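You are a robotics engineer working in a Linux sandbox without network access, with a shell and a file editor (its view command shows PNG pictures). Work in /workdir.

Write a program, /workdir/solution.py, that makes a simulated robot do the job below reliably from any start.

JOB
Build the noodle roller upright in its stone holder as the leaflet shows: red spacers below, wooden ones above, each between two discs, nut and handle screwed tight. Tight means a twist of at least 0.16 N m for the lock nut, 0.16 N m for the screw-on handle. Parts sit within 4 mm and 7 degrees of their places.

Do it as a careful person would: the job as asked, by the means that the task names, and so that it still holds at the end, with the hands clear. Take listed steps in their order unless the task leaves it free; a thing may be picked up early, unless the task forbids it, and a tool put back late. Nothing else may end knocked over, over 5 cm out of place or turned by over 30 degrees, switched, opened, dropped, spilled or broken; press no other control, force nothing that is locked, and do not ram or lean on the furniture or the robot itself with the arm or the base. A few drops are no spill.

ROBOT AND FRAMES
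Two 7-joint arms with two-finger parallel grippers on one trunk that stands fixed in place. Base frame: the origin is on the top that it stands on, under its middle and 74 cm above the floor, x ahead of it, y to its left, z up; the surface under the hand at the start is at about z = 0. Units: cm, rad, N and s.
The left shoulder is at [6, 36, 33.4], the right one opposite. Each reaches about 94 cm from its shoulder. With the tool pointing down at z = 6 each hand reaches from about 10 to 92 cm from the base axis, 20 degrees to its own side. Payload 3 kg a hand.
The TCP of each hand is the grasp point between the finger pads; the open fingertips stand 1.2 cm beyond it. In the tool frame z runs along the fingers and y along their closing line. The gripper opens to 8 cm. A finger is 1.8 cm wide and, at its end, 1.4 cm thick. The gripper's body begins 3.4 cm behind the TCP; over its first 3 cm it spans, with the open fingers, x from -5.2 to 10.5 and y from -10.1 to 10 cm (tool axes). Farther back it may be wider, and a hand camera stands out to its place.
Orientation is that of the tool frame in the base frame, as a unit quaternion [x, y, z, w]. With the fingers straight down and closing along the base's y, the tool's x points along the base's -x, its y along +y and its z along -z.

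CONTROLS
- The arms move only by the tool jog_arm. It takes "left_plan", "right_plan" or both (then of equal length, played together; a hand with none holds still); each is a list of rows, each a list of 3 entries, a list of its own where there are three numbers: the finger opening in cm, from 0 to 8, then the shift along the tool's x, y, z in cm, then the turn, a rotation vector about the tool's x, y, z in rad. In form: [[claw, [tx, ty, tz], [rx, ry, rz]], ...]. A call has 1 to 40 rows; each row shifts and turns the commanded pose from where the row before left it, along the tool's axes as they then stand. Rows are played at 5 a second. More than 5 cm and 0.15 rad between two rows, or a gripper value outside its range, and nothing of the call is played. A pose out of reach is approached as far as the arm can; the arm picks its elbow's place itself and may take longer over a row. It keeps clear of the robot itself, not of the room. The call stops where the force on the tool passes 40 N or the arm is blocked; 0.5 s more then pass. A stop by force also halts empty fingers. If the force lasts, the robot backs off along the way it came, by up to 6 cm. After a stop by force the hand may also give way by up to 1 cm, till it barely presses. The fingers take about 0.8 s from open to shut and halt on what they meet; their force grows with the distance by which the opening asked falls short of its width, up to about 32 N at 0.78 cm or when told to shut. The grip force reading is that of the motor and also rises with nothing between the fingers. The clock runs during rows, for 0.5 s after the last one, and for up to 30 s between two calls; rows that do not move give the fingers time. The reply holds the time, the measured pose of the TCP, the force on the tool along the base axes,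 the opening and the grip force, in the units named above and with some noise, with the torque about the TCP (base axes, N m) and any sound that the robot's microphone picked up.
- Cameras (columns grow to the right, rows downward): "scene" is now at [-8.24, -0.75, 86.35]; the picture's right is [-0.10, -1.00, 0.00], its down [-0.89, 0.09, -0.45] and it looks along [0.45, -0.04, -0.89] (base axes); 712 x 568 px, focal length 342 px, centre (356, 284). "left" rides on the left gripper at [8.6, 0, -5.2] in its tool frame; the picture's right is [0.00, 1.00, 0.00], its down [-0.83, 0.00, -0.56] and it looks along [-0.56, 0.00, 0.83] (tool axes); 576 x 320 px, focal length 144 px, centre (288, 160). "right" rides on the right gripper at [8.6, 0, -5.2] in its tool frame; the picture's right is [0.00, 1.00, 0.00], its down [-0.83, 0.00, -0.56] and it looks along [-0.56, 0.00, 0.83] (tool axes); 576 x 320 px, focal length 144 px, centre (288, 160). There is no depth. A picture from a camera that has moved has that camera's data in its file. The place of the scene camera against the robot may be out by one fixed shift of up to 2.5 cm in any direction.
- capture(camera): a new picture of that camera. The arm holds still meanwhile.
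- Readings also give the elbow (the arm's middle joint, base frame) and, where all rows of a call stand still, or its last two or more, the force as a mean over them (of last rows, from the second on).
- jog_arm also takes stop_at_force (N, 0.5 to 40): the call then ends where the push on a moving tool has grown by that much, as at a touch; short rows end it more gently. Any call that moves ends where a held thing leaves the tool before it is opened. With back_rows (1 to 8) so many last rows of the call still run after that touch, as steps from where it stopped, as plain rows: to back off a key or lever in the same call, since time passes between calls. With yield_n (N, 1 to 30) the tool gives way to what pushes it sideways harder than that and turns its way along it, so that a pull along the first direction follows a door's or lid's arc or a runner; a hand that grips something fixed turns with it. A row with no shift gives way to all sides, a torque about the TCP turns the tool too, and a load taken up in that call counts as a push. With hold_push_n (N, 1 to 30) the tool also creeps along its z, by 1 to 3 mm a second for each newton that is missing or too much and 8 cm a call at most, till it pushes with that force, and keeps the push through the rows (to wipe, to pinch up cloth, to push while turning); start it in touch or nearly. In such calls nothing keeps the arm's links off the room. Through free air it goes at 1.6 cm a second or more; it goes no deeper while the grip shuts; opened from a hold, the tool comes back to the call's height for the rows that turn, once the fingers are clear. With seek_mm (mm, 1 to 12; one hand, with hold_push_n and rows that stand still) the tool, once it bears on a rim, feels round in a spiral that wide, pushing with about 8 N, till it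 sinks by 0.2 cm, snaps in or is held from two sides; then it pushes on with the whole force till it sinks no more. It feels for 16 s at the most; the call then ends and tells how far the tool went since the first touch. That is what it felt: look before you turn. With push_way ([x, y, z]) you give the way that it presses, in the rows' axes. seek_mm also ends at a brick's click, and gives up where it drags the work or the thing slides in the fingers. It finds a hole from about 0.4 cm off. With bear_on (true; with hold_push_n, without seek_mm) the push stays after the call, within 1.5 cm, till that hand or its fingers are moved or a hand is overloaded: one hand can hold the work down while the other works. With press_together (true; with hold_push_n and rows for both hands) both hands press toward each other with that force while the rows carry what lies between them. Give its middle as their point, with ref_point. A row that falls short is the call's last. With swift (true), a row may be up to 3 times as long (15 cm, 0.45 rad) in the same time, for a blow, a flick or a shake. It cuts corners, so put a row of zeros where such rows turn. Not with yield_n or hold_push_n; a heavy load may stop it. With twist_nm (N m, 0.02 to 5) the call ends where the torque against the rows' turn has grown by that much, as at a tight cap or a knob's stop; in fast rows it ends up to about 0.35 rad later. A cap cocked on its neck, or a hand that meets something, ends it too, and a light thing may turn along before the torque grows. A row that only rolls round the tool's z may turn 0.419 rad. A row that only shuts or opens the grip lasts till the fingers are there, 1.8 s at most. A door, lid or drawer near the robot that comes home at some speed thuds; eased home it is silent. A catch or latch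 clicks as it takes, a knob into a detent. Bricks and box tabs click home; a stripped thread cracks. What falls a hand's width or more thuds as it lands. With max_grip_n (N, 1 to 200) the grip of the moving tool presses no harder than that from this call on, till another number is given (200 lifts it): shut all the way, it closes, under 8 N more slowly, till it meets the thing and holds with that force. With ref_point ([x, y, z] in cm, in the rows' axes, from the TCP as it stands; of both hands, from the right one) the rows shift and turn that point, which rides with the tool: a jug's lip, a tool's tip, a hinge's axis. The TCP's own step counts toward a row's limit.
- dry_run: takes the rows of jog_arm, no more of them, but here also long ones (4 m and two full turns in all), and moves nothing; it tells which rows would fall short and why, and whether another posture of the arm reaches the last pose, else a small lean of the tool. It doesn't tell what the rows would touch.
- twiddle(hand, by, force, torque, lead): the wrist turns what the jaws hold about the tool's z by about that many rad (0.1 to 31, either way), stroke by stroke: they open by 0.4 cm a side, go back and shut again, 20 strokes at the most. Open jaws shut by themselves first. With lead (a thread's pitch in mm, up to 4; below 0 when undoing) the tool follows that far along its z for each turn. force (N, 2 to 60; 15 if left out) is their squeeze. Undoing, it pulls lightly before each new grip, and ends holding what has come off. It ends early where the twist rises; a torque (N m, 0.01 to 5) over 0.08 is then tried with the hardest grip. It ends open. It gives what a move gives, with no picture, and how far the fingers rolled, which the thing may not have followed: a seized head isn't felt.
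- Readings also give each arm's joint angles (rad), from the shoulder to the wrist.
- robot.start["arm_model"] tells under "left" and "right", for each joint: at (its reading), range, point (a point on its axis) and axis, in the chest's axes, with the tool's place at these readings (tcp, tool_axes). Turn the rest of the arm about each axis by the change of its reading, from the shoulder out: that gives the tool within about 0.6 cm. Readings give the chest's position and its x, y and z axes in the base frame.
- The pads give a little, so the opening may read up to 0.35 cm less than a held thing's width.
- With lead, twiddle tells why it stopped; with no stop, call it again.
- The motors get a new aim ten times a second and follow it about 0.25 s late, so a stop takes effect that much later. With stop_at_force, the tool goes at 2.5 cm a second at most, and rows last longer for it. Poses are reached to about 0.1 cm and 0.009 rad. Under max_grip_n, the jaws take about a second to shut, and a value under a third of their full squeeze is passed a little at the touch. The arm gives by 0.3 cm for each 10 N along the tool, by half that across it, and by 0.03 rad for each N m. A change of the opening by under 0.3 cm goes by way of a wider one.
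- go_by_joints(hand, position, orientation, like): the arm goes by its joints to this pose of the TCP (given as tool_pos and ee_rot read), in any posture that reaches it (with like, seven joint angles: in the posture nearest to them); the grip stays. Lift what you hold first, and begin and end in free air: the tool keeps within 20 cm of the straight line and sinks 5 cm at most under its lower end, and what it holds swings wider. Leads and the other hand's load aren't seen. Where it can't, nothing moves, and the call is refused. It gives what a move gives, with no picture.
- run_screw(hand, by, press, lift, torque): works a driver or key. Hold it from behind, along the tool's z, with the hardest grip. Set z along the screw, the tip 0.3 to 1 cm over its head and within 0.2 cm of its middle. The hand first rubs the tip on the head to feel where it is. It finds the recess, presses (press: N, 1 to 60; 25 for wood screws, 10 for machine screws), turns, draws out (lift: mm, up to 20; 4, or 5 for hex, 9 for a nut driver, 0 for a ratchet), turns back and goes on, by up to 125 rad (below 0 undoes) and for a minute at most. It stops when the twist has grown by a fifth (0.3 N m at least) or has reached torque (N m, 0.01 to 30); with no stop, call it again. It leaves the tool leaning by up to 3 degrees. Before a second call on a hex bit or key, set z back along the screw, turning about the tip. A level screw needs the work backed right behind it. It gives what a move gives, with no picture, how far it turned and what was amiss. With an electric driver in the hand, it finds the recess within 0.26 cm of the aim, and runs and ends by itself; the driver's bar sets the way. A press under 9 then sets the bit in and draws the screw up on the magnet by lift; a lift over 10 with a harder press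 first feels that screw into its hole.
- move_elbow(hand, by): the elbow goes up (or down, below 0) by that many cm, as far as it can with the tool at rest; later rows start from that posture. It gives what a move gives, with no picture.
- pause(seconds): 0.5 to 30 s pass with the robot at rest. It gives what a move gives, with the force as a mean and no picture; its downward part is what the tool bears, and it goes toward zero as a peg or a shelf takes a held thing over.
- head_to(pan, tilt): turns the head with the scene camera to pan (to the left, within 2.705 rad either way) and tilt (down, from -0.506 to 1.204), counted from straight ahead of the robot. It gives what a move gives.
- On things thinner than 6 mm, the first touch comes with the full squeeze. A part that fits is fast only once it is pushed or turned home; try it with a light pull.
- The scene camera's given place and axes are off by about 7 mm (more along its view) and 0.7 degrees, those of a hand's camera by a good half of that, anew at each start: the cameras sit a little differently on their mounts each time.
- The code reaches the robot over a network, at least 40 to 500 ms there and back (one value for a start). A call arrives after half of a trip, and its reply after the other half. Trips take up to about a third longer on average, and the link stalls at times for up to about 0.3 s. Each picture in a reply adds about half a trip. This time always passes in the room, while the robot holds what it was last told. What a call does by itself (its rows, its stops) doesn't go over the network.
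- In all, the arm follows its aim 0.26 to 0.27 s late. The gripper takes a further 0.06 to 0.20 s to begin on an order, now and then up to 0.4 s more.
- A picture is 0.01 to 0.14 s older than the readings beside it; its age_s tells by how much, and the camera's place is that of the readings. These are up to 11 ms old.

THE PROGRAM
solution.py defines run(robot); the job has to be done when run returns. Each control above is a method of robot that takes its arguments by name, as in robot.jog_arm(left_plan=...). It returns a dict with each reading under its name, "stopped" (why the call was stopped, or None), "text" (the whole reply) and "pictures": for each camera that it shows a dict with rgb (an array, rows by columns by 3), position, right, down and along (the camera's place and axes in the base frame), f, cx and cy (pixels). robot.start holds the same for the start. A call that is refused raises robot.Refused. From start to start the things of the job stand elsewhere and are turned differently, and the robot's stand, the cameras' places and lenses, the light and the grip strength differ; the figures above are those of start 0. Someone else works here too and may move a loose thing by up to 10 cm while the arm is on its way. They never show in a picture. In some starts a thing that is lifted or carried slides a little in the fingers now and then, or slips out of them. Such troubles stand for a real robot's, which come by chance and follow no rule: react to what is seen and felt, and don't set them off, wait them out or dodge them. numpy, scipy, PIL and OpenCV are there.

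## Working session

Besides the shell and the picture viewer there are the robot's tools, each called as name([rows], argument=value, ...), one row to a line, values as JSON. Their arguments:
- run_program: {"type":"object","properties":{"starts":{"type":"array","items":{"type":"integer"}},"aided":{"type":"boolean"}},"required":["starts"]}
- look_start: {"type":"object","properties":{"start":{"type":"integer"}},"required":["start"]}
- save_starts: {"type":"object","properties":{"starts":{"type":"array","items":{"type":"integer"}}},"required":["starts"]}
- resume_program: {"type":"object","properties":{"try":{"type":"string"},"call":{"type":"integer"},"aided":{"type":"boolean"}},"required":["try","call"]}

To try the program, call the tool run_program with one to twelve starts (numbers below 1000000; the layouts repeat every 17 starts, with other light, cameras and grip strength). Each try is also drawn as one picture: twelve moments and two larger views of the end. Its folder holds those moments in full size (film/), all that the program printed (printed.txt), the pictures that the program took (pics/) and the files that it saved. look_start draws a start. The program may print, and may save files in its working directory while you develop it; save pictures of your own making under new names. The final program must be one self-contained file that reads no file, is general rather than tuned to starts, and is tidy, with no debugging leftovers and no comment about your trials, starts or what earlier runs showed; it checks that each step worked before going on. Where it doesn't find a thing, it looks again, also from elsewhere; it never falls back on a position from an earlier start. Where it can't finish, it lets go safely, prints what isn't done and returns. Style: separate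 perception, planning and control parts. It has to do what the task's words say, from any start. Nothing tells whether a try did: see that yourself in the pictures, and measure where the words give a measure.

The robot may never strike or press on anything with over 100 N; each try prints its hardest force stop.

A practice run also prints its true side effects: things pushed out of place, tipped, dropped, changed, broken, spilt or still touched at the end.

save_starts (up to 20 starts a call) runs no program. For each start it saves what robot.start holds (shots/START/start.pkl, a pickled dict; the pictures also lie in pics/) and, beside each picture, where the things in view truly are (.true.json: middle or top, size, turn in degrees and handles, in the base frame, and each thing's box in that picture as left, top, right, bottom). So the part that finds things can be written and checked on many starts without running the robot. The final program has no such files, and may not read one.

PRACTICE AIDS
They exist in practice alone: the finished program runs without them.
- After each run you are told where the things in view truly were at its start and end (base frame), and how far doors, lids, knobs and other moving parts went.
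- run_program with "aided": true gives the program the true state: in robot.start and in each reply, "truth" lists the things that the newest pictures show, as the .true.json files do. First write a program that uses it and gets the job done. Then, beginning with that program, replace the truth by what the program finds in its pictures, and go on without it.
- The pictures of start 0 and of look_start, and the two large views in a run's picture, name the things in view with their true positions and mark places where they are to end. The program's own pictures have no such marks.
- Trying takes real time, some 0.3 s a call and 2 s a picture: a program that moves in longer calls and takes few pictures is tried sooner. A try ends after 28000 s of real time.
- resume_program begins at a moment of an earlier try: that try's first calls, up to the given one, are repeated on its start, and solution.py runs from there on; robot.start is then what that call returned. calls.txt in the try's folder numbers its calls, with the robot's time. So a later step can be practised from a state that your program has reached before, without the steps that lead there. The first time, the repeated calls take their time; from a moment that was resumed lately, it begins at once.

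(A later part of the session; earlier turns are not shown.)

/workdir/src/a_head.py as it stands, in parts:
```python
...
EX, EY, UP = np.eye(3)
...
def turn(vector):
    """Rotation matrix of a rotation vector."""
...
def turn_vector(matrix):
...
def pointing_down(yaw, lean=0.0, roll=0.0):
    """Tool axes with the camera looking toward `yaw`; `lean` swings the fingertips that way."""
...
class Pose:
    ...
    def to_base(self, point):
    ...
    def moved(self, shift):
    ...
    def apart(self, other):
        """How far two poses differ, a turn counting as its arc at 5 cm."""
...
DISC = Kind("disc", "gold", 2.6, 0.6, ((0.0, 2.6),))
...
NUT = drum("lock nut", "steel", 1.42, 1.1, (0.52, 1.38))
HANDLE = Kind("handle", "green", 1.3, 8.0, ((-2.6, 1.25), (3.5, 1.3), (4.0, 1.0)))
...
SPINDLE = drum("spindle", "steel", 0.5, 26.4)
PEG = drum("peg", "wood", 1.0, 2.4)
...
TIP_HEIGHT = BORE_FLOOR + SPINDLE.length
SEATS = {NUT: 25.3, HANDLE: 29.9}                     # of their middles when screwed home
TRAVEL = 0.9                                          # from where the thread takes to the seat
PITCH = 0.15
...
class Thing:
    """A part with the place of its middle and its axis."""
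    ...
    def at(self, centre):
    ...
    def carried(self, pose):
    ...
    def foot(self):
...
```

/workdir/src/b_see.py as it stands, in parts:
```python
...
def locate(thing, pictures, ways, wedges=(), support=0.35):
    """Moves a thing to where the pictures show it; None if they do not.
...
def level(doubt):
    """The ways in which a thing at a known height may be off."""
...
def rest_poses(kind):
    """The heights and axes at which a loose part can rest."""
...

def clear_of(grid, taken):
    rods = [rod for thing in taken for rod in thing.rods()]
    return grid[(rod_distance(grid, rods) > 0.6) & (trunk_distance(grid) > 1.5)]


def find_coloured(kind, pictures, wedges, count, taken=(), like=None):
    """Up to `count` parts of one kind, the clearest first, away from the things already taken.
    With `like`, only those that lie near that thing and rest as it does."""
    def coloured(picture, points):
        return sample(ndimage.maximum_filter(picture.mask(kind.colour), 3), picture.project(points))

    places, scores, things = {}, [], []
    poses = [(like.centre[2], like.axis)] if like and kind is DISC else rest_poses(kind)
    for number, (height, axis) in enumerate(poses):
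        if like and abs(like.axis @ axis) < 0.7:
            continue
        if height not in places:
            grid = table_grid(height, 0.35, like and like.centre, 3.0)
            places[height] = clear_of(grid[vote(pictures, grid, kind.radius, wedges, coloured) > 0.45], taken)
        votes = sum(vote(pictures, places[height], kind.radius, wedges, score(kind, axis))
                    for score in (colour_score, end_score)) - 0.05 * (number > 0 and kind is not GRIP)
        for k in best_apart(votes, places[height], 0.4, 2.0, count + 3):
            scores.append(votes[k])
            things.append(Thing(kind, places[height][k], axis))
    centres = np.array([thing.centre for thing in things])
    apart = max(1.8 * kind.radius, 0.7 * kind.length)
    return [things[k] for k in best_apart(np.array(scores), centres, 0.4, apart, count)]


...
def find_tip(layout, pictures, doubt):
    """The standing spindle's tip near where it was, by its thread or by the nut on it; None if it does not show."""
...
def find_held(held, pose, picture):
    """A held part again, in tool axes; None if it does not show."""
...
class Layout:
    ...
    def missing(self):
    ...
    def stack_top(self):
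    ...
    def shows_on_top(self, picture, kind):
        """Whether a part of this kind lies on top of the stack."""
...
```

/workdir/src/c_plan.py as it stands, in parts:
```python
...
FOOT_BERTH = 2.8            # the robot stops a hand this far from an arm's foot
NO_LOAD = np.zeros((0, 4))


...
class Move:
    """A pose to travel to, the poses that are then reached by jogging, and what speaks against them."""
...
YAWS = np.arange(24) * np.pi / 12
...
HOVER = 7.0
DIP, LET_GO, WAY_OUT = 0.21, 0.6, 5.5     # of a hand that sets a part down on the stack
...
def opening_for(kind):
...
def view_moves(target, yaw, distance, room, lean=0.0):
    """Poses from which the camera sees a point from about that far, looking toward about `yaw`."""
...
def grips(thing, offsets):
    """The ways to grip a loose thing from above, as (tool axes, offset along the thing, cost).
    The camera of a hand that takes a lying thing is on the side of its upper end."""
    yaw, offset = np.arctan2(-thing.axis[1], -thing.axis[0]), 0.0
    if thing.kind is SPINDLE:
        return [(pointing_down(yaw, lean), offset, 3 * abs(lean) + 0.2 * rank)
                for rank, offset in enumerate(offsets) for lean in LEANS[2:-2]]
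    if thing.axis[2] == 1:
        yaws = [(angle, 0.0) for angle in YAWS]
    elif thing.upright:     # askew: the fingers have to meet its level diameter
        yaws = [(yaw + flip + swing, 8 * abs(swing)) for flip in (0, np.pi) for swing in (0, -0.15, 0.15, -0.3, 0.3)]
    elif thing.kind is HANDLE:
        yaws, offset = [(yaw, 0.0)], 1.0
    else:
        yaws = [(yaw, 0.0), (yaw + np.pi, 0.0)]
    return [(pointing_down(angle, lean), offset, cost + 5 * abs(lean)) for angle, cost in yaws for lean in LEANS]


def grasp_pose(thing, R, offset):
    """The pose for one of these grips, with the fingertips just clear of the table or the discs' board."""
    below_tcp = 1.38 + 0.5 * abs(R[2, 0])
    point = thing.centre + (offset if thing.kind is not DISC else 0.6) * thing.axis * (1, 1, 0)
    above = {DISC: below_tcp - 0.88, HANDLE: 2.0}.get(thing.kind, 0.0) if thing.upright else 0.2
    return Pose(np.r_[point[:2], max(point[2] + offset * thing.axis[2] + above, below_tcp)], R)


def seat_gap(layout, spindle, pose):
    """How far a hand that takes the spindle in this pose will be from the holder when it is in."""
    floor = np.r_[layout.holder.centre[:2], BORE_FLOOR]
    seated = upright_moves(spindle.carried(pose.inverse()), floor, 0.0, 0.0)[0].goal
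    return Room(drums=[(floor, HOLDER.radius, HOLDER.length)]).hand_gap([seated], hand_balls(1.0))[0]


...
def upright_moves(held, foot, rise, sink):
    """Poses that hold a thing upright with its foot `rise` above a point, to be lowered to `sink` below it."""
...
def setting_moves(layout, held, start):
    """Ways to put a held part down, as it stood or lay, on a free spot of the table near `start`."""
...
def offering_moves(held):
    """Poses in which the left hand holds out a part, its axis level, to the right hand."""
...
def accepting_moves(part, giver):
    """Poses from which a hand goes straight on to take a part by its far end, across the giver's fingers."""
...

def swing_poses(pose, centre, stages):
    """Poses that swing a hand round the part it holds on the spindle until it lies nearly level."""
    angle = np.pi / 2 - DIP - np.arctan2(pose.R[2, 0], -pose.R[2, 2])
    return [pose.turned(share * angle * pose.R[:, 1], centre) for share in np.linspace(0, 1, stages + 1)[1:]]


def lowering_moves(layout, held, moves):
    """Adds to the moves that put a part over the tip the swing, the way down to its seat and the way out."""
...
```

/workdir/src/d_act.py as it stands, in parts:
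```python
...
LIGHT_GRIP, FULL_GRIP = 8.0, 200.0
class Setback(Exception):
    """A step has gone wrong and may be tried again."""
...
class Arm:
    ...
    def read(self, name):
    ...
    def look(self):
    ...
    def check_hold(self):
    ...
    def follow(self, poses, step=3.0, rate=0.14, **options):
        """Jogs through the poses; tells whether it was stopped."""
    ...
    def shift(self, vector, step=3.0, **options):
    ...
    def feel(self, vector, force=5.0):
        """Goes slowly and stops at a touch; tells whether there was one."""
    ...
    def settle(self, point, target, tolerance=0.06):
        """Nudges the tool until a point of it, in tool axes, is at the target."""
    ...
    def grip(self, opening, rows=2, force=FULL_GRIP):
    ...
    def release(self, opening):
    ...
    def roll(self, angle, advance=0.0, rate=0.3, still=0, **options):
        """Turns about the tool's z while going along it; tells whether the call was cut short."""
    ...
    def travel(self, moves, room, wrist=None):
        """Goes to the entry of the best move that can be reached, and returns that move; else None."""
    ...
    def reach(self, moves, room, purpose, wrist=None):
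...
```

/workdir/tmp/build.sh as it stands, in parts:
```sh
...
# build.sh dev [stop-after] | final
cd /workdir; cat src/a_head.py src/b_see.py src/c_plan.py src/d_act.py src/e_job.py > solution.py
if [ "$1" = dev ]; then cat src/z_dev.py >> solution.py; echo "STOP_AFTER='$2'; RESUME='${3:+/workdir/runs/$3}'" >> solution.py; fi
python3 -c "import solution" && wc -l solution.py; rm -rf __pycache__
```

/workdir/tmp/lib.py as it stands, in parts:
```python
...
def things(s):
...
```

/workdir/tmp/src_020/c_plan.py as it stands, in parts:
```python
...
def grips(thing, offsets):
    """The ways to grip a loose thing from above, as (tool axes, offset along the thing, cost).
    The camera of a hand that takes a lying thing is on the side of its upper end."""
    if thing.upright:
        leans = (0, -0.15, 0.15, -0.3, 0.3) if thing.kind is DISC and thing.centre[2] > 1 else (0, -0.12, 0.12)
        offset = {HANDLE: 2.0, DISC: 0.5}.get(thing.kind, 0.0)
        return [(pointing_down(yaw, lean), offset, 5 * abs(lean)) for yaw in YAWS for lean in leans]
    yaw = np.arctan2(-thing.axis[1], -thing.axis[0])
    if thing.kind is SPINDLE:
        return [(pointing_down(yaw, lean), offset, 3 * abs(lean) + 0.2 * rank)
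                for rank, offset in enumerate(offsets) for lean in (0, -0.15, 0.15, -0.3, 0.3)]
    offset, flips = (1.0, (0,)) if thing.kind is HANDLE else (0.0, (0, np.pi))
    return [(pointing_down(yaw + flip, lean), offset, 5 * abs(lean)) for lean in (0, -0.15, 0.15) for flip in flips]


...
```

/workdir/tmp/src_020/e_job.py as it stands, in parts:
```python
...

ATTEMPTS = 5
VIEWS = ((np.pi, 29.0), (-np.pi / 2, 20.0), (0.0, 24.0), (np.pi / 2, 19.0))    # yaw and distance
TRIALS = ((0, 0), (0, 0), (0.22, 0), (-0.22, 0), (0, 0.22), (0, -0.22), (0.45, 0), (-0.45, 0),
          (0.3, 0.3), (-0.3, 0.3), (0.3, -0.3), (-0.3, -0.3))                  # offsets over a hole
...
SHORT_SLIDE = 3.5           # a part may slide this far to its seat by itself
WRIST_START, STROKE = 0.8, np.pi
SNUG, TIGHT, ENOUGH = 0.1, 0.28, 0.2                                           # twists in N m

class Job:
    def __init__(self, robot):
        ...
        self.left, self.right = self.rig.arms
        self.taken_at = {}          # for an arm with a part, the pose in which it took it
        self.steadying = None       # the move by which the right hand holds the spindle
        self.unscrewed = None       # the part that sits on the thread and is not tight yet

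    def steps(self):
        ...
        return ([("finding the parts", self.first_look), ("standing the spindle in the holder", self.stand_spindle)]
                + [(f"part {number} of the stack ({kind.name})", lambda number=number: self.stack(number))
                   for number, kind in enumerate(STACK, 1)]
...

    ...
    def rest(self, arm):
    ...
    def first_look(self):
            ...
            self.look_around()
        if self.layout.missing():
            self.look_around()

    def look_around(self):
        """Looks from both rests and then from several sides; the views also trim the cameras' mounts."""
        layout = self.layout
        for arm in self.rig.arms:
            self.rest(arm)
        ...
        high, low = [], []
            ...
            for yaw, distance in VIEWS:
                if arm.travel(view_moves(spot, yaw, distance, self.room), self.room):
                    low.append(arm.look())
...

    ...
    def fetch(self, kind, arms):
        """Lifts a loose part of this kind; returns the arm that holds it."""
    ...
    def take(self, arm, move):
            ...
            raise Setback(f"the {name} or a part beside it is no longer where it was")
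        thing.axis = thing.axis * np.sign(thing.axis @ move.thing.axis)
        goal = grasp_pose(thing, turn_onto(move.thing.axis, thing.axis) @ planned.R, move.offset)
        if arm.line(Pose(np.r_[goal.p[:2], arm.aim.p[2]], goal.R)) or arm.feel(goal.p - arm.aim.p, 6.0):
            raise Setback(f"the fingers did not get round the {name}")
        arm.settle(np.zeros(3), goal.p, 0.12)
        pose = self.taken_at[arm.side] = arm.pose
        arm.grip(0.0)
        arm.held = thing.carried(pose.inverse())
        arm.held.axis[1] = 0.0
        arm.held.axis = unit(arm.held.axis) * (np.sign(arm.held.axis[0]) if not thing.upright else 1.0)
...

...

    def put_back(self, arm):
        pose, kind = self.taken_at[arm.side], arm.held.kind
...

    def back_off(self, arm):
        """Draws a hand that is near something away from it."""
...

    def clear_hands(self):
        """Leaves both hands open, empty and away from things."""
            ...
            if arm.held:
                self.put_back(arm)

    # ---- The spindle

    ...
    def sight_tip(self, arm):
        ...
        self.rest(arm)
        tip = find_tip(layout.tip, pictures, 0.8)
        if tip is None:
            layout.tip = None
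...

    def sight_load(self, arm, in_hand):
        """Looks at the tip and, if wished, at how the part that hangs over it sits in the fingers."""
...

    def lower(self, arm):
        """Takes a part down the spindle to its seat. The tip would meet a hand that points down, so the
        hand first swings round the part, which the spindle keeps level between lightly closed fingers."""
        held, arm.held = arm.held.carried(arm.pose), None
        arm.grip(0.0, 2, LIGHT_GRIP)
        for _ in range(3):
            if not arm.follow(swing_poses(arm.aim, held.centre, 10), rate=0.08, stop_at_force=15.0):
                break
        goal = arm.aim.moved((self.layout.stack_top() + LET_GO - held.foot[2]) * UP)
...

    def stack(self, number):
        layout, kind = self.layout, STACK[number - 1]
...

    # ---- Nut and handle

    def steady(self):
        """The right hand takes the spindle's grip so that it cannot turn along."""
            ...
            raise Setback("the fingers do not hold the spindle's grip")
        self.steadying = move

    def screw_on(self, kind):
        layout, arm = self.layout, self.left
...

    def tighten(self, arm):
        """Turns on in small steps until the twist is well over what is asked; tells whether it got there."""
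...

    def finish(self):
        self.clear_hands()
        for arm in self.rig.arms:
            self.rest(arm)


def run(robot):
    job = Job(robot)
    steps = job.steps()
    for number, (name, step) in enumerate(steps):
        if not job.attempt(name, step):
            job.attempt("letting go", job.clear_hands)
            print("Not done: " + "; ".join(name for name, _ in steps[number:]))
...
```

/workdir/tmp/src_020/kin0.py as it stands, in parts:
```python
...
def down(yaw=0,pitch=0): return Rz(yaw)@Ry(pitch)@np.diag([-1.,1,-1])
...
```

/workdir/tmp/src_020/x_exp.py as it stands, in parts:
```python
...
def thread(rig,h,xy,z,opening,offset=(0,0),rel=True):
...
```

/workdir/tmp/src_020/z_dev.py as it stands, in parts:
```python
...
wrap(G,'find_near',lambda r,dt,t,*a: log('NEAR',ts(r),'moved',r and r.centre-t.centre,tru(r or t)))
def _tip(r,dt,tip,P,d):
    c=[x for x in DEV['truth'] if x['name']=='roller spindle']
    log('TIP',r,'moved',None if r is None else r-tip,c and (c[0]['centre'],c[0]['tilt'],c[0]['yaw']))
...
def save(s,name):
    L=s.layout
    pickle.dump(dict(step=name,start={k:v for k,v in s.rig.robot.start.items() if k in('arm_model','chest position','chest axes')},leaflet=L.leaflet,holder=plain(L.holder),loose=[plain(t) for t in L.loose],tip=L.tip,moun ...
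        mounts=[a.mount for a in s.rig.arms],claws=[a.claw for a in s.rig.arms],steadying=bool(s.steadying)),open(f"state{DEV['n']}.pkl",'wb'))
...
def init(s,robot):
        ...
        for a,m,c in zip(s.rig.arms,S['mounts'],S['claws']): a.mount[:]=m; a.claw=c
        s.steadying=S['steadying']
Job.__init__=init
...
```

```bash
cd /workdir && cat > tmp/ed.py <<'E'
def edit(f,pairs):
    s=open(f).read()
    for a,b in pairs:
        assert s.count(a)==1,(f,a,s.count(a))
        s=s.replace(a,b)
    open(f,'w').write(s)
def between(f,a,b,new):
    s=open(f).read(); i=s.index(a); j=s.index(b,i); open(f,'w').write(s[:i]+new+s[j:])
E
python3 - <<'E'
exec(open('/workdir/tmp/ed.py').read())
edit('src/b_see.py',[
('''    poses = [(like.centre[2], like.axis)] if like and kind is DISC else rest_poses(kind)
    for number, (height, axis) in enumerate(poses):
        if like and abs(like.axis @ axis) < 0.7:
            continue
''','''    for number, (height, axis) in enumerate(poses_like(like) if like else rest_poses(kind)):
'''),
('''def clear_of(grid, taken):''','''def poses_like(thing):
    """The heights and axes at which a thing rests much as it did."""
    swings = [0.0] if thing.upright else [0.0, -0.12, 0.12, -0.24, 0.24]
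    return [(thing.centre[2], turn(swing * UP) @ thing.axis) for swing in swings]


def clear_of(grid, taken):'''),
])
between('src/c_plan.py','''    below_tcp = 1.38''','''

def seat_gap''','''    leaning = 0.5 * abs(R[2, 0])
    point = thing.centre + offset * thing.axis + (leaning if thing.upright else 0.2) * UP
    return Pose(np.r_[point[:2], max(point[2], FINGERTIP + 0.18 + leaning)], R)
''')
edit('src/c_plan.py',[
('''    yaw, offset = np.arctan2(-thing.axis[1], -thing.axis[0]), 0.0
''','''    yaw = np.arctan2(-thing.axis[1], -thing.axis[0])
'''),
('''    elif thing.kind is HANDLE:
        yaws, offset = [(yaw, 0.0)], 1.0
    else:
        yaws = [(yaw, 0.0), (yaw + np.pi, 0.0)]
''','''    else:
        yaws = [(yaw, 0.0)] + [(yaw + np.pi, 0.0)] * (thing.kind is not HANDLE)
    offset = {DISC: 0.5, HANDLE: 2.0}.get(thing.kind, 0.0)
'''),
('''NO_LOAD = np.zeros((0, 4))
''','''FINGERTIP = 1.2             # beyond the TCP
NO_LOAD = np.zeros((0, 4))
'''),
])
f='src/e_job.py'
between(f,'ATTEMPTS = 5','VIEWS =','ATTEMPTS = 6\n')
edit(f,[
('''WRIST_START, STROKE = 0.8, np.pi
''','''PAD_REACH = 1.1             # a part that has slid farther across the pads is taken anew
WRIST_START, STROKE = 0.8, np.pi
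'''),
('''        self.taken_at = {}          # for an arm with a part, the pose in which it took it
        self.steadying = None       # the move by which the right hand holds the spindle
        self.unscrewed = None       # the part that sits on the thread and is not tight yet
''','''        self.taken_at = None        # the pose in which the last part was taken
        self.steadying = False      # whether the right hand holds the spindle
        self.tours = 0              # how often the hands have looked around
'''),
('''[(f"part {number} of the stack ({kind.name})", lambda number=number: self.stack(number))''','''[(f"part {number} of the stack ({kind.name})", lambda kind=kind: self.stack(kind))'''),
('''        if self.layout.missing():
            self.look_around()
''','''        if self.layout.missing():
            raise Setback("not seen: " + ", ".join(kind.name for kind in self.layout.missing()))
        self.layout.pegs = [Thing(PEG, np.r_[thing.centre[:2], PEG.length / 2])
                            for thing in self.layout.loose if thing.kind is DISC]
'''),
('''        """Looks from both rests and then from several sides; the views also trim the cameras' mounts."""
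        layout = self.layout
''','''        """Looks from both rests and then from several sides, other ones each time.
        The views also trim the cameras' mounts."""
        layout, swing = self.layout, (0.0, 0.6, -0.6)[self.tours % 3]
        self.tours += 1
'''),
('''view_moves(spot, yaw, distance, self.room), self.room):''','''view_moves(spot, yaw + swing, distance, self.room), self.room):'''),
('''        thing.axis = thing.axis * np.sign(thing.axis @ move.thing.axis)
''',''),
('''        if arm.line(Pose(np.r_[goal.p[:2], arm.aim.p[2]], goal.R)) or arm.feel(goal.p - arm.aim.p, 6.0):
            raise Setback(f"the fingers did not get round the {name}")
        arm.settle(np.zeros(3), goal.p, 0.12)
        pose = self.taken_at[arm.side] = arm.pose
''','''        if arm.line(Pose(np.r_[goal.p[:2], arm.aim.p[2]], goal.R)) or arm.feel(goal.p - arm.aim.p, 6.0):
            if thing.kind is not DISC or arm.pose.apart(goal) > 0.7:
                raise Setback(f"the fingers did not get round the {name}")
            goal = Pose(np.r_[goal.p[:2], arm.pose.p[2] + 0.15], goal.R)     # it lies on the board
        arm.settle(np.zeros(3), goal.p, 0.12)
        pose = self.taken_at = arm.pose
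'''),
('''        self.steadying = None
        for arm in self.rig.arms:
            if not arm.held:''','''        self.steadying = False
        for arm in self.rig.arms:
            if not arm.held:'''),
('''                self.put_back(arm)
''','''                self.put_down(arm)
'''),
('''        tip = find_tip(layout.tip, pictures, 0.8)
''','''        tip = find_tip(layout, pictures, 0.8)
'''),
('''        self.steadying = move
''','''        self.steadying = True
'''),
])
between(f,'    def put_back(self, arm):','    def back_off','''    def put_down(self, arm):
        """Sets the spindle back where it lay, any other part on a free spot."""
        kind = arm.held.kind
        if kind is SPINDLE:
            moves = [Move(self.taken_at.moved(rise * UP), [self.taken_at], 0.1 * rise) for rise in (HOVER, 2 * HOVER)]
        else:
            moves = setting_moves(self.layout, arm.held, arm.pose.p)
        move = arm.reach(moves, self.room, f"put the {kind.name} down")
        arm.feel(move.goal.p - 0.4 * UP - arm.aim.p, 4.0)
        arm.shift(0.05 * UP)
        self.layout.loose.append(arm.held.carried(arm.pose))
        arm.release(opening_for(kind))
        arm.shift(HOVER * UP)

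''')
between(f,'    def sight_load(self','    def lower(self','''    def sight_load(self, arm, missed):
        """Looks past the held part at the tip, and at how the part sits in the fingers. The picture
        cannot tell a slide across the fingers from one along them: for all but a disc that takes a touch."""
        layout, kind = self.layout, arm.held.kind
        arm.settle(arm.held.foot, layout.tip + LOOK_HEIGHT * UP + arm.aim.R @ (-1.5, 0, 1.1) * (1, 1, 0), 0.5)
        picture, pose = arm.look(), arm.pose
        tip = find_tip(layout, [picture], 0.25)
        if tip is None:
            raise Setback("the spindle's tip is not where it was")
        layout.tip = tip if np.linalg.norm(tip - layout.tip) > 0.2 else (tip + layout.tip) / 2
        if kind is DISC or missed and kind is not HANDLE:
            seen = find_held(arm.held, pose, picture)
            if abs(seen.centre[0]) > PAD_REACH if seen else missed:
                raise Setback(f"the {kind.name} has slid in the fingers")
            if seen and (missed or np.linalg.norm(seen.centre - arm.held.centre) > 0.3):
                arm.held = seen

    def slide_on(self, arm, depth, enough, lower=False):
        """Brings the held part down over the tip by `depth` at most; returns by how much, once that is `enough`.
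        A part that comes down on the tip tells by that how deep it hangs in the fingers."""
        layout, kind = self.layout, arm.held.kind
        moves = upright_moves(arm.held, layout.tip, LOOK_HEIGHT + 0.2, depth)
        move = arm.reach(lowering_moves(layout, arm.held, moves) if lower else moves, self.room, "the spindle's tip")
        sideways = move.entry.R[:, 1]
        for number, offset in enumerate(TRIALS):
            heights = [0.9, -depth]
            if number < 2:
                self.sight_load(arm, missed=number > 0)
                heights.insert(0, LOOK_HEIGHT)
            over = layout.tip + offset[0] * np.cross(UP, sideways) + offset[1] * sideways
            for height, next_height in zip(heights, heights[1:]):
                arm.settle(arm.held.foot, over + height * UP, 0.3 if height == LOOK_HEIGHT else 0.06)
                if arm.feel((next_height - height) * UP, 4.0):
                    break
            sunk = layout.tip[2] - arm.held.carried(arm.pose).foot[2]
            if sunk > enough:
                return sunk
            if sunk < -0.15:
                arm.held = arm.held.at(arm.held.centre + sunk * arm.held.axis)
            arm.shift(0.9 * UP)
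        raise Setback(f"the {kind.name} does not go over the tip")

''')
edit(f,[('''PAD_REACH = 1.1 ''','''LOOK_HEIGHT = 3.0           # of a held part's foot over the tip
PAD_REACH = 1.1 '''),
('''        held, arm.held = arm.held.carried(arm.pose), None
        arm.grip(0.0, 2, LIGHT_GRIP)
        for _ in range(3):
            if not arm.follow(swing_poses(arm.aim, held.centre, 10), rate=0.08, stop_at_force=15.0):
''','''        pivot = arm.pose.to_base(pinch_of(arm.held))
        held, arm.held = arm.held.carried(arm.pose), None
        arm.grip(0.0, 2, LIGHT_GRIP)
        for _ in range(3):
            if not arm.follow(swing_poses(arm.aim, pivot, 10), rate=0.08, stop_at_force=15.0):
''')])
edit('src/c_plan.py',[('''def swing_poses(pose, centre, stages):''','''def pinch_of(held):
    """The middle of the stretch along which the pads press on a held part, in tool axes."""
    line = held.centre + np.linspace(-0.5, 0.5, 11)[:, None] * held.kind.length * held.axis
    on_pads = line[np.abs(line[:, 2] - 0.15) < FINGERTIP - 0.15]
    return on_pads.mean(0) if len(on_pads) else held.centre


def swing_poses(pose, centre, stages):''')])
between(f,'    def stack(self, number):','    # ---- Nut and handle','''    def lies_on_stack(self, kind):
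        """Looks from either side whether a part of this kind is the stack's top."""
        layout = self.layout
        for arm, yaw in zip(self.rig.arms, (-np.pi / 2, np.pi / 2)):
            moves = view_moves(np.r_[layout.tip[:2], layout.stack_top()], yaw, 20.0, self.room, 0.3)
            seen = arm.travel(moves, self.room) and layout.shows_on_top(arm.look(), kind)
            self.rest(arm)
            if seen:
                return True
        return False

    def stack(self, kind):
        """Adds a part to the stack, unless one that is gone from the table has already fallen onto it."""
        layout = self.layout
        if layout.missing()[kind] and self.lies_on_stack(kind):
            return layout.mounted.append(kind)
        sides = [thing.centre[1] - layout.holder.centre[1] for thing in layout.loose if thing.kind is kind]
        arm = self.fetch(kind, self.rig.arms[::1 if sides and np.median(sides) > -6 else -1])
        depth = 1.5 + kind.length / 2
        deep = TIP_HEIGHT - depth - layout.stack_top() > SHORT_SLIDE
        self.slide_on(arm, depth, 1.1, deep)
        if deep:
            self.lower(arm)
        arm.release(opening_for(kind))
        self.back_off(arm)
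        if not layout.shows_on_top(arm.look(), kind):
            raise Setback(f"the {kind.name} does not show on top of the stack")
        self.rest(arm)
        layout.mounted.append(kind)

''')
between(f,'    def screw_on(self, kind):','    def tighten(self','''    def turn_over(self):
        """The right hand takes the left hand's part by its other end and puts it down."""
        giver, taker = self.rig.arms
        giver.shift(WAY_OUT * UP)
        self.open_up(taker)
        self.rest(taker)
        giver.reach(offering_moves(giver.held), self.room, "the other hand")
        part = giver.held.carried(giver.pose)
        taker.reach(accepting_moves(part, giver.pose), self.room, "the other hand")
        middle = (FINGERTIP + 0.18 - part.kind.length / 2) * UP
        for short in (2.5, 0.0):
            goal = part.centre - short * part.axis
            if taker.feel(goal - taker.pose.to_base(middle)):
                raise Setback("the hands do not get to each other")
            taker.settle(middle, goal, 0.1)
        taker.grip(0.0)
        taker.held = Thing(part.kind, middle, -UP)
        taker.check_hold()
        giver.release(opening_for(part.kind))
        giver.shift(1.5 * HOVER * part.axis)
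        self.rest(giver)
        self.put_down(taker)
        self.rest(taker)

    def put_on_thread(self, kind):
        """Sets a part on the start of the thread. The nut's thread takes from one end only, and
        its ends look alike: a nut that slips past the thread is turned over."""
        arm, depth = self.left, TIP_HEIGHT - (SEATS[kind] + TRAVEL - kind.length / 2)
        for _ in range(3):
            self.fetch(kind, [arm])
            if not self.steadying:
                self.rest(arm)
                self.steady()
            if self.slide_on(arm, depth + 0.75, 0.6 * depth) < depth + 0.45 or kind is not NUT:
                arm.release(opening_for(kind))
                return self.back_off(arm)
            self.turn_over()
        raise Setback(f"the {kind.name} does not take the thread")

    def feel_height(self, arm, kind):
        """Touches the top of the part on the thread from above; returns how far it is over its seat."""
        arm.grip(1.9 if kind is NUT else 0.5)
        touching = np.r_[self.layout.tip[:2], SEATS[kind] + kind.length / 2 + FINGERTIP]
        arm.settle(np.zeros(3), touching + (TRAVEL + 1.2) * UP, 0.12)
        arm.feel(-(TRAVEL + 2.0) * UP, 4.0)
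        height = arm.pose.p[2] - touching[2]
        arm.shift(0.5 * UP)
        return height

    def screw_on(self, kind):
        layout, arm = self.layout, self.left
        if kind not in layout.mounted and not layout.missing()[kind]:
            self.put_on_thread(kind)
        layout.mounted += [kind] * (kind not in layout.mounted)
        if not self.steadying:
            self.steady()
        poses = [Pose(np.r_[layout.tip[:2], SEATS[kind] + kind.length / 2], pointing_down(yaw)) for yaw in YAWS]
        arm.reach([Move(pose.moved(HOVER * UP), [pose]) for pose in poses], self.room, f"the {kind.name}", WRIST_START)
        height = self.feel_height(arm, kind)
        if height < -0.5:
            layout.mounted.remove(kind)
            raise Setback(f"the {kind.name} does not sit on the thread")
        self.screw_down(arm, Thing(kind, np.r_[layout.tip[:2], SEATS[kind] + min(height, TRAVEL + 0.1)]))
        if self.feel_height(arm, kind) > 0.4:
            raise Setback(f"the {kind.name} is tight above its seat")
        arm.shift(HOVER * UP)
        self.rest(arm)

    def screw_down(self, arm, part):
        """Turns the part on the thread, stroke by stroke, until it is home and tight."""
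        kind, lead = part.kind, PITCH * STROKE / (2 * np.pi)
        above = 2.0 if kind is HANDLE else 0.85
        arm.grip(opening_for(kind))
        if arm.feel(part.centre + above * UP - arm.aim.p):
            raise Setback(f"the fingers met something beside the {kind.name}")
        for _ in range(int((part.centre[2] - SEATS[kind]) / lead) + 8):
            arm.settle(above * UP, part.centre, 0.12)
            arm.grip(0.0)
            if abs(arm.width - 2 * kind.radius) > 0.5:
                raise Setback(f"the fingers miss the {kind.name}")
            start, advance = arm.aim, np.clip(part.centre[2] - SEATS[kind], 0.0, lead)
            snug = arm.roll(STROKE, advance, twist_nm=SNUG)
            part.centre = part.centre - advance * UP
            tight = snug and self.tighten(arm)
            arm.grip(4.0, 2)
            if tight:
                arm.shift((kind.length / 2 + FINGERTIP + TRAVEL + 1.2 - above) * UP)
                return
            turned = turn_vector(start.R.T @ arm.aim.R @ turn(-STROKE / 2 * UP))[2] + STROKE / 2
            arm.roll(-turned, rate=0.4)
        raise Setback(f"the {kind.name} does not come tight")

''')
between(f,'    def finish(self):','''

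def run(robot)''','''    def finish(self):
        """Lets go and looks whether the roller stands upright by itself."""
        layout, arm = self.layout, self.left
        self.clear_hands()
        self.rest(self.right)
        handle = Thing(HANDLE, np.r_[layout.tip[:2], SEATS[HANDLE]])
        arm.reach(view_moves(handle.centre, -np.pi / 2, 20.0, self.room, 0.3), self.room, "a view of the roller")
        handle = locate(handle, [arm.look()], level(0.5))
        self.rest(arm)
        if handle is None or np.linalg.norm((handle.centre - layout.holder.centre)[:2]) > 1.5:
            raise Setback("the handle is not to be seen over the holder")
''')
between(f,'    def clear_hands(self):','    # ---- The spindle','''    def open_up(self, arm):
        """Opens a hand that carries nothing, and draws it away."""
        self.steadying = self.steadying and arm is not self.right
        if not arm.held:
            arm.grip(max(arm.claw, 4.8), 3)
        self.back_off(arm)

    def clear_hands(self):
        """Leaves both hands open, empty and away from things."""
        for arm in self.rig.arms:
            self.open_up(arm)
        for arm in self.rig.arms:
            if arm.held:
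                self.rest(arm.other)
                self.put_down(arm)

''')
edit('src/z_dev.py',[
('''def _tip(r,dt,tip,P,d):
''','''def _tip(r,dt,L,P,d):
    tip=L.tip
'''),
('mounted=[k.name for k in L.mounted],','mounted=[k.name for k in L.mounted],pegs=[t.centre for t in L.pegs],'),
('''        s.steadying=S['steadying']''','''        s.steadying=S['steadying']; L.pegs=[Thing(PEG,c) for c in S.get('pegs',[])]'''),
])
E
tmp/build.sh dev ""
```

```text
1977 solution.py
```

```bash
cd /workdir && wc -l src/*.py && cat src/a_head.py && cat tmp/build.sh
```

```text
   212 src/a_head.py
   542 src/b_see.py
   473 src/c_plan.py
   170 src/d_act.py
   485 src/e_job.py
    90 src/kin0.py
    91 src/x_exp.py
    65 src/x_more.py
    94 src/z_dev.py
  2222 total
"""Builds the noodle roller in its stone holder.

The order is the leaflet's: spindle, three times a disc and a red spacer, three times a disc
and a wooden spacer, the last disc, the lock nut, the handle.  Lengths are in cm, angles in rad.
The file has five parts: geometry, perception, planning, control and the job itself.
"""
from collections import Counter
from dataclasses import dataclass, field, replace

import cv2
import numpy as np
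from scipy import ndimage
from scipy.optimize import least_squares
from scipy.spatial.transform import Rotation

# ======================================================================================
# Geometry and the parts' measures
# ======================================================================================

EX, EY, UP = np.eye(3)
SIDES = ("left", "right")


def unit(v):
    v = np.asarray(v, float)
    return v / np.linalg.norm(v, axis=-1, keepdims=True)


def turn(vector):
    """Rotation matrix of a rotation vector."""
    return Rotation.from_rotvec(vector).as_matrix()


def turn_vector(matrix):
    return Rotation.from_matrix(matrix).as_rotvec()


def heading(angle):
    return np.array([np.cos(angle), np.sin(angle), 0.0])


def pointing_down(yaw, lean=0.0, roll=0.0):
    """Tool axes with the camera looking toward `yaw`; `lean` swings the fingertips that way."""
    return turn(UP * yaw) @ turn(EX * roll) @ turn(-EY * lean) @ np.diag([-1.0, 1.0, -1.0])


def pointing_sideways(bearing, dip):
    """Tool axes with the camera on top and the fingers toward `bearing`, `dip` below level."""
    forward = heading(bearing) * np.cos(dip) - UP * np.sin(dip)
    top = heading(bearing) * np.sin(dip) + UP * np.cos(dip)
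    return np.array([top, np.cross(forward, top), forward]).T


def turn_onto(start, end):
    """The smallest rotation that takes one direction to another."""
    normal = np.cross(start, end)
    return turn(normal * np.arctan2(np.linalg.norm(normal), start @ end) / max(np.linalg.norm(normal), 1e-9))


def square_to(axis):
    """Two unit vectors square to `axis` and to each other."""
    first = unit(np.cross(EY if abs(axis[1]) < 0.9 else EX, axis))
    return first, np.cross(axis, first)


@dataclass
class Pose:
    p: np.ndarray
    R: np.ndarray

    def to_base(self, point):
        return np.asarray(point) @ self.R.T + self.p

    def to_tool(self, point):
        return (np.asarray(point) - self.p) @ self.R

    def moved(self, shift):
        return Pose(self.p + shift, self.R)

    def turned(self, vector, about):
        rotation = turn(vector)
        return Pose(about + rotation @ (self.p - about), rotation @ self.R)

    def inverse(self):
        return Pose(-self.p @ self.R, self.R.T)

    def apart(self, other):
        """How far two poses differ, a turn counting as its arc at 5 cm."""
        return np.linalg.norm(self.p - other.p) + 5 * np.linalg.norm(turn_vector(self.R.T @ other.R))


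@dataclass(frozen=True)
class Kind:
    """A round part: `rings` (height from its middle, radius) span the piece of it that has
    the `colour`; `face` lists the radii of the edges on an end face."""
    name: str
    colour: str
    radius: float
    length: float
    rings: tuple
    face: tuple = ()


def drum(name, colour, radius, length, face=()):
    return Kind(name, colour, radius, length, ((-length / 2, radius), (length / 2, radius)), face)


DISC = Kind("disc", "gold", 2.6, 0.6, ((0.0, 2.6),))
RED = drum("red spacer", "red", 1.4, 1.25, (0.62, 1.4))
WOOD = drum("wooden spacer", "wood", 1.4, 2.5, (0.62, 1.4))
NUT = drum("lock nut", "steel", 1.42, 1.1, (0.52, 1.38))
HANDLE = Kind("handle", "green", 1.3, 8.0, ((-2.6, 1.25), (3.5, 1.3), (4.0, 1.0)))
HOLDER = drum("holder", "stone", 5.6, 5.0, (1.55, 5.6))
GRIP = Kind("spindle's grip", "green", 1.3, 6.8, ((-3.4, 1.0), (-2.9, 1.3), (3.4, 1.25)))
THREAD = Kind("spindle's thread", "steel", 0.5, 3.0, ((-1.6, 0.5), (1.3, 0.5), (1.5, 0.38)), (0.38,))
SPINDLE = drum("spindle", "steel", 0.5, 26.4)
PEG = drum("peg", "wood", 1.0, 2.4)
FERRULE_AT = -3.3                                     # the middle of the handle's steel end
GRIP_AT, THREAD_AT = -9.75, 11.7                      # from the spindle's middle toward its tip
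SPINDLE_SLOPE = -0.045                                # lying on its grip and its tip
LEAFLET_WIDTH, LEAFLET_DEPTH, LEAFLET_HEIGHT = 42.0, 19.3, 26.5
PEG_HEIGHT = 2.2                                      # of a disc's middle on the board
STACK = [DISC, RED] * 3 + [DISC, WOOD] * 3 + [DISC]   # from the bottom up
BORE_FLOOR, COLLAR_TOP = 1.0, 9.0                     # heights with the spindle in its holder
TIP_HEIGHT = BORE_FLOOR + SPINDLE.length
SEATS = {NUT: 25.3, HANDLE: 29.9}                     # of their middles when screwed home
TRAVEL = 0.9                                          # from where the thread takes to the seat
PITCH = 0.15


@dataclass(eq=False)
class Thing:
    """A part with the place of its middle and its axis."""
    kind: Kind
    centre: np.ndarray
    axis: np.ndarray = field(default_factory=UP.copy)

    def ring(self, height, radius, count=48):
        first, second = square_to(self.axis)
        angles = np.linspace(0, 2 * np.pi, count, endpoint=False)[:, None]
        return self.centre + height * self.axis + radius * (np.cos(angles) * first + np.sin(angles) * second)

    def at(self, centre):
        return Thing(self.kind, np.asarray(centre, float), self.axis)

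    def piece(self, kind, offset):
        return Thing(kind, self.centre + offset * self.axis, self.axis)

    def carried(self, pose):
        return Thing(self.kind, pose.to_base(self.centre), pose.R @ self.axis)

    @property
    def foot(self):
        return self.centre - self.kind.length / 2 * self.axis

    @property
    def upright(self):
        return abs(self.axis[2]) > 0.7

    def rods(self):
        """Rounded rods (end, end, radius) that stand in for the thing."""
        if self.kind is SPINDLE:
            return self.piece(GRIP, GRIP_AT).rods() + [(self.foot, 2 * self.centre - self.foot, SPINDLE.radius)]
        half = max(self.kind.length / 2 - 0.6 * self.kind.radius, 0.01) * self.axis
        return [(self.centre - half, self.centre + half, self.kind.radius)]


def rod_distance(points, rods):
    """Distance from points to the nearest of some rods."""
    gap = np.full(points.shape[:-1], np.inf)
    for start, end, radius in rods:
        line, offset = np.subtract(end, start), points - start
        along = np.clip(offset @ line / (line @ line), 0, 1)
        gap = np.minimum(gap, np.linalg.norm(offset - along[..., None] * line, axis=-1) - radius)
    return gap


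def drum_distance(points, centre, radius, top):
    """Distance from points to an upright drum on the table."""
    out, over = np.hypot(points[..., 0] - centre[0], points[..., 1] - centre[1]) - radius, points[..., 2] - top
    return np.hypot(out.clip(0), over.clip(0)) + np.maximum(out, over).clip(None, 0)


def post_distance(points):
    """Distance to the post that carries the head: to its bracket, its foot or its pole."""
    bracket = np.linalg.norm((np.abs(points - (-3, 0, 6)) - (9.1, 2.8, 6)).clip(0), axis=-1)
    pole = rod_distance(points, [((-1, 0, 10), (-16, 0, 90), 3.2)])
    return np.min([bracket, drum_distance(points, (0, 0), 5.5, 3.0), pole], 0)


def trunk_distance(points, berth=0.0):
    """Distance to the post or to an arm's foot, which gets a `berth`."""
    feet = [drum_distance(points, (3.0, y), 10.0, 16.0) - berth for y in (-36.0, 36.0)]
    return np.min(feet + [post_distance(points) - 0.5], 0)


def leaflet_wedge(foot, yaw):
    """The folded leaflet as planes (normals, offsets), from the middle of its front foot."""
    back, along = heading(yaw), heading(yaw + np.pi / 2)
    slopes = [unit(sign * back * LEAFLET_HEIGHT + UP * LEAFLET_DEPTH / 2) for sign in (-1, 1)]
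    normals = np.array(slopes + [along, -along, UP])
    corners = foot + np.array([0 * UP, LEAFLET_DEPTH * back, LEAFLET_WIDTH / 2 * along,
                               -LEAFLET_WIDTH / 2 * along, LEAFLET_HEIGHT * UP])
    return normals, (normals * corners).sum(1)


def column(centre, radius, top):
    """An upright column as planes (normals, offsets)."""
    normals = np.array([heading(angle) for angle in np.arange(12) * np.pi / 6] + [UP])
    return normals, np.r_[normals[:12] @ centre + radius, top]


#!/bin/bash
# build.sh dev [stop-after] | final
cd /workdir; cat src/a_head.py src/b_see.py src/c_plan.py src/d_act.py src/e_job.py > solution.py
if [ "$1" = dev ]; then cat src/z_dev.py >> solution.py; echo "STOP_AFTER='$2'; RESUME='${3:+/workdir/runs/$3}'" >> solution.py; fi
python3 -c "import solution" && wc -l solution.py; rm -rf __pycache__
```

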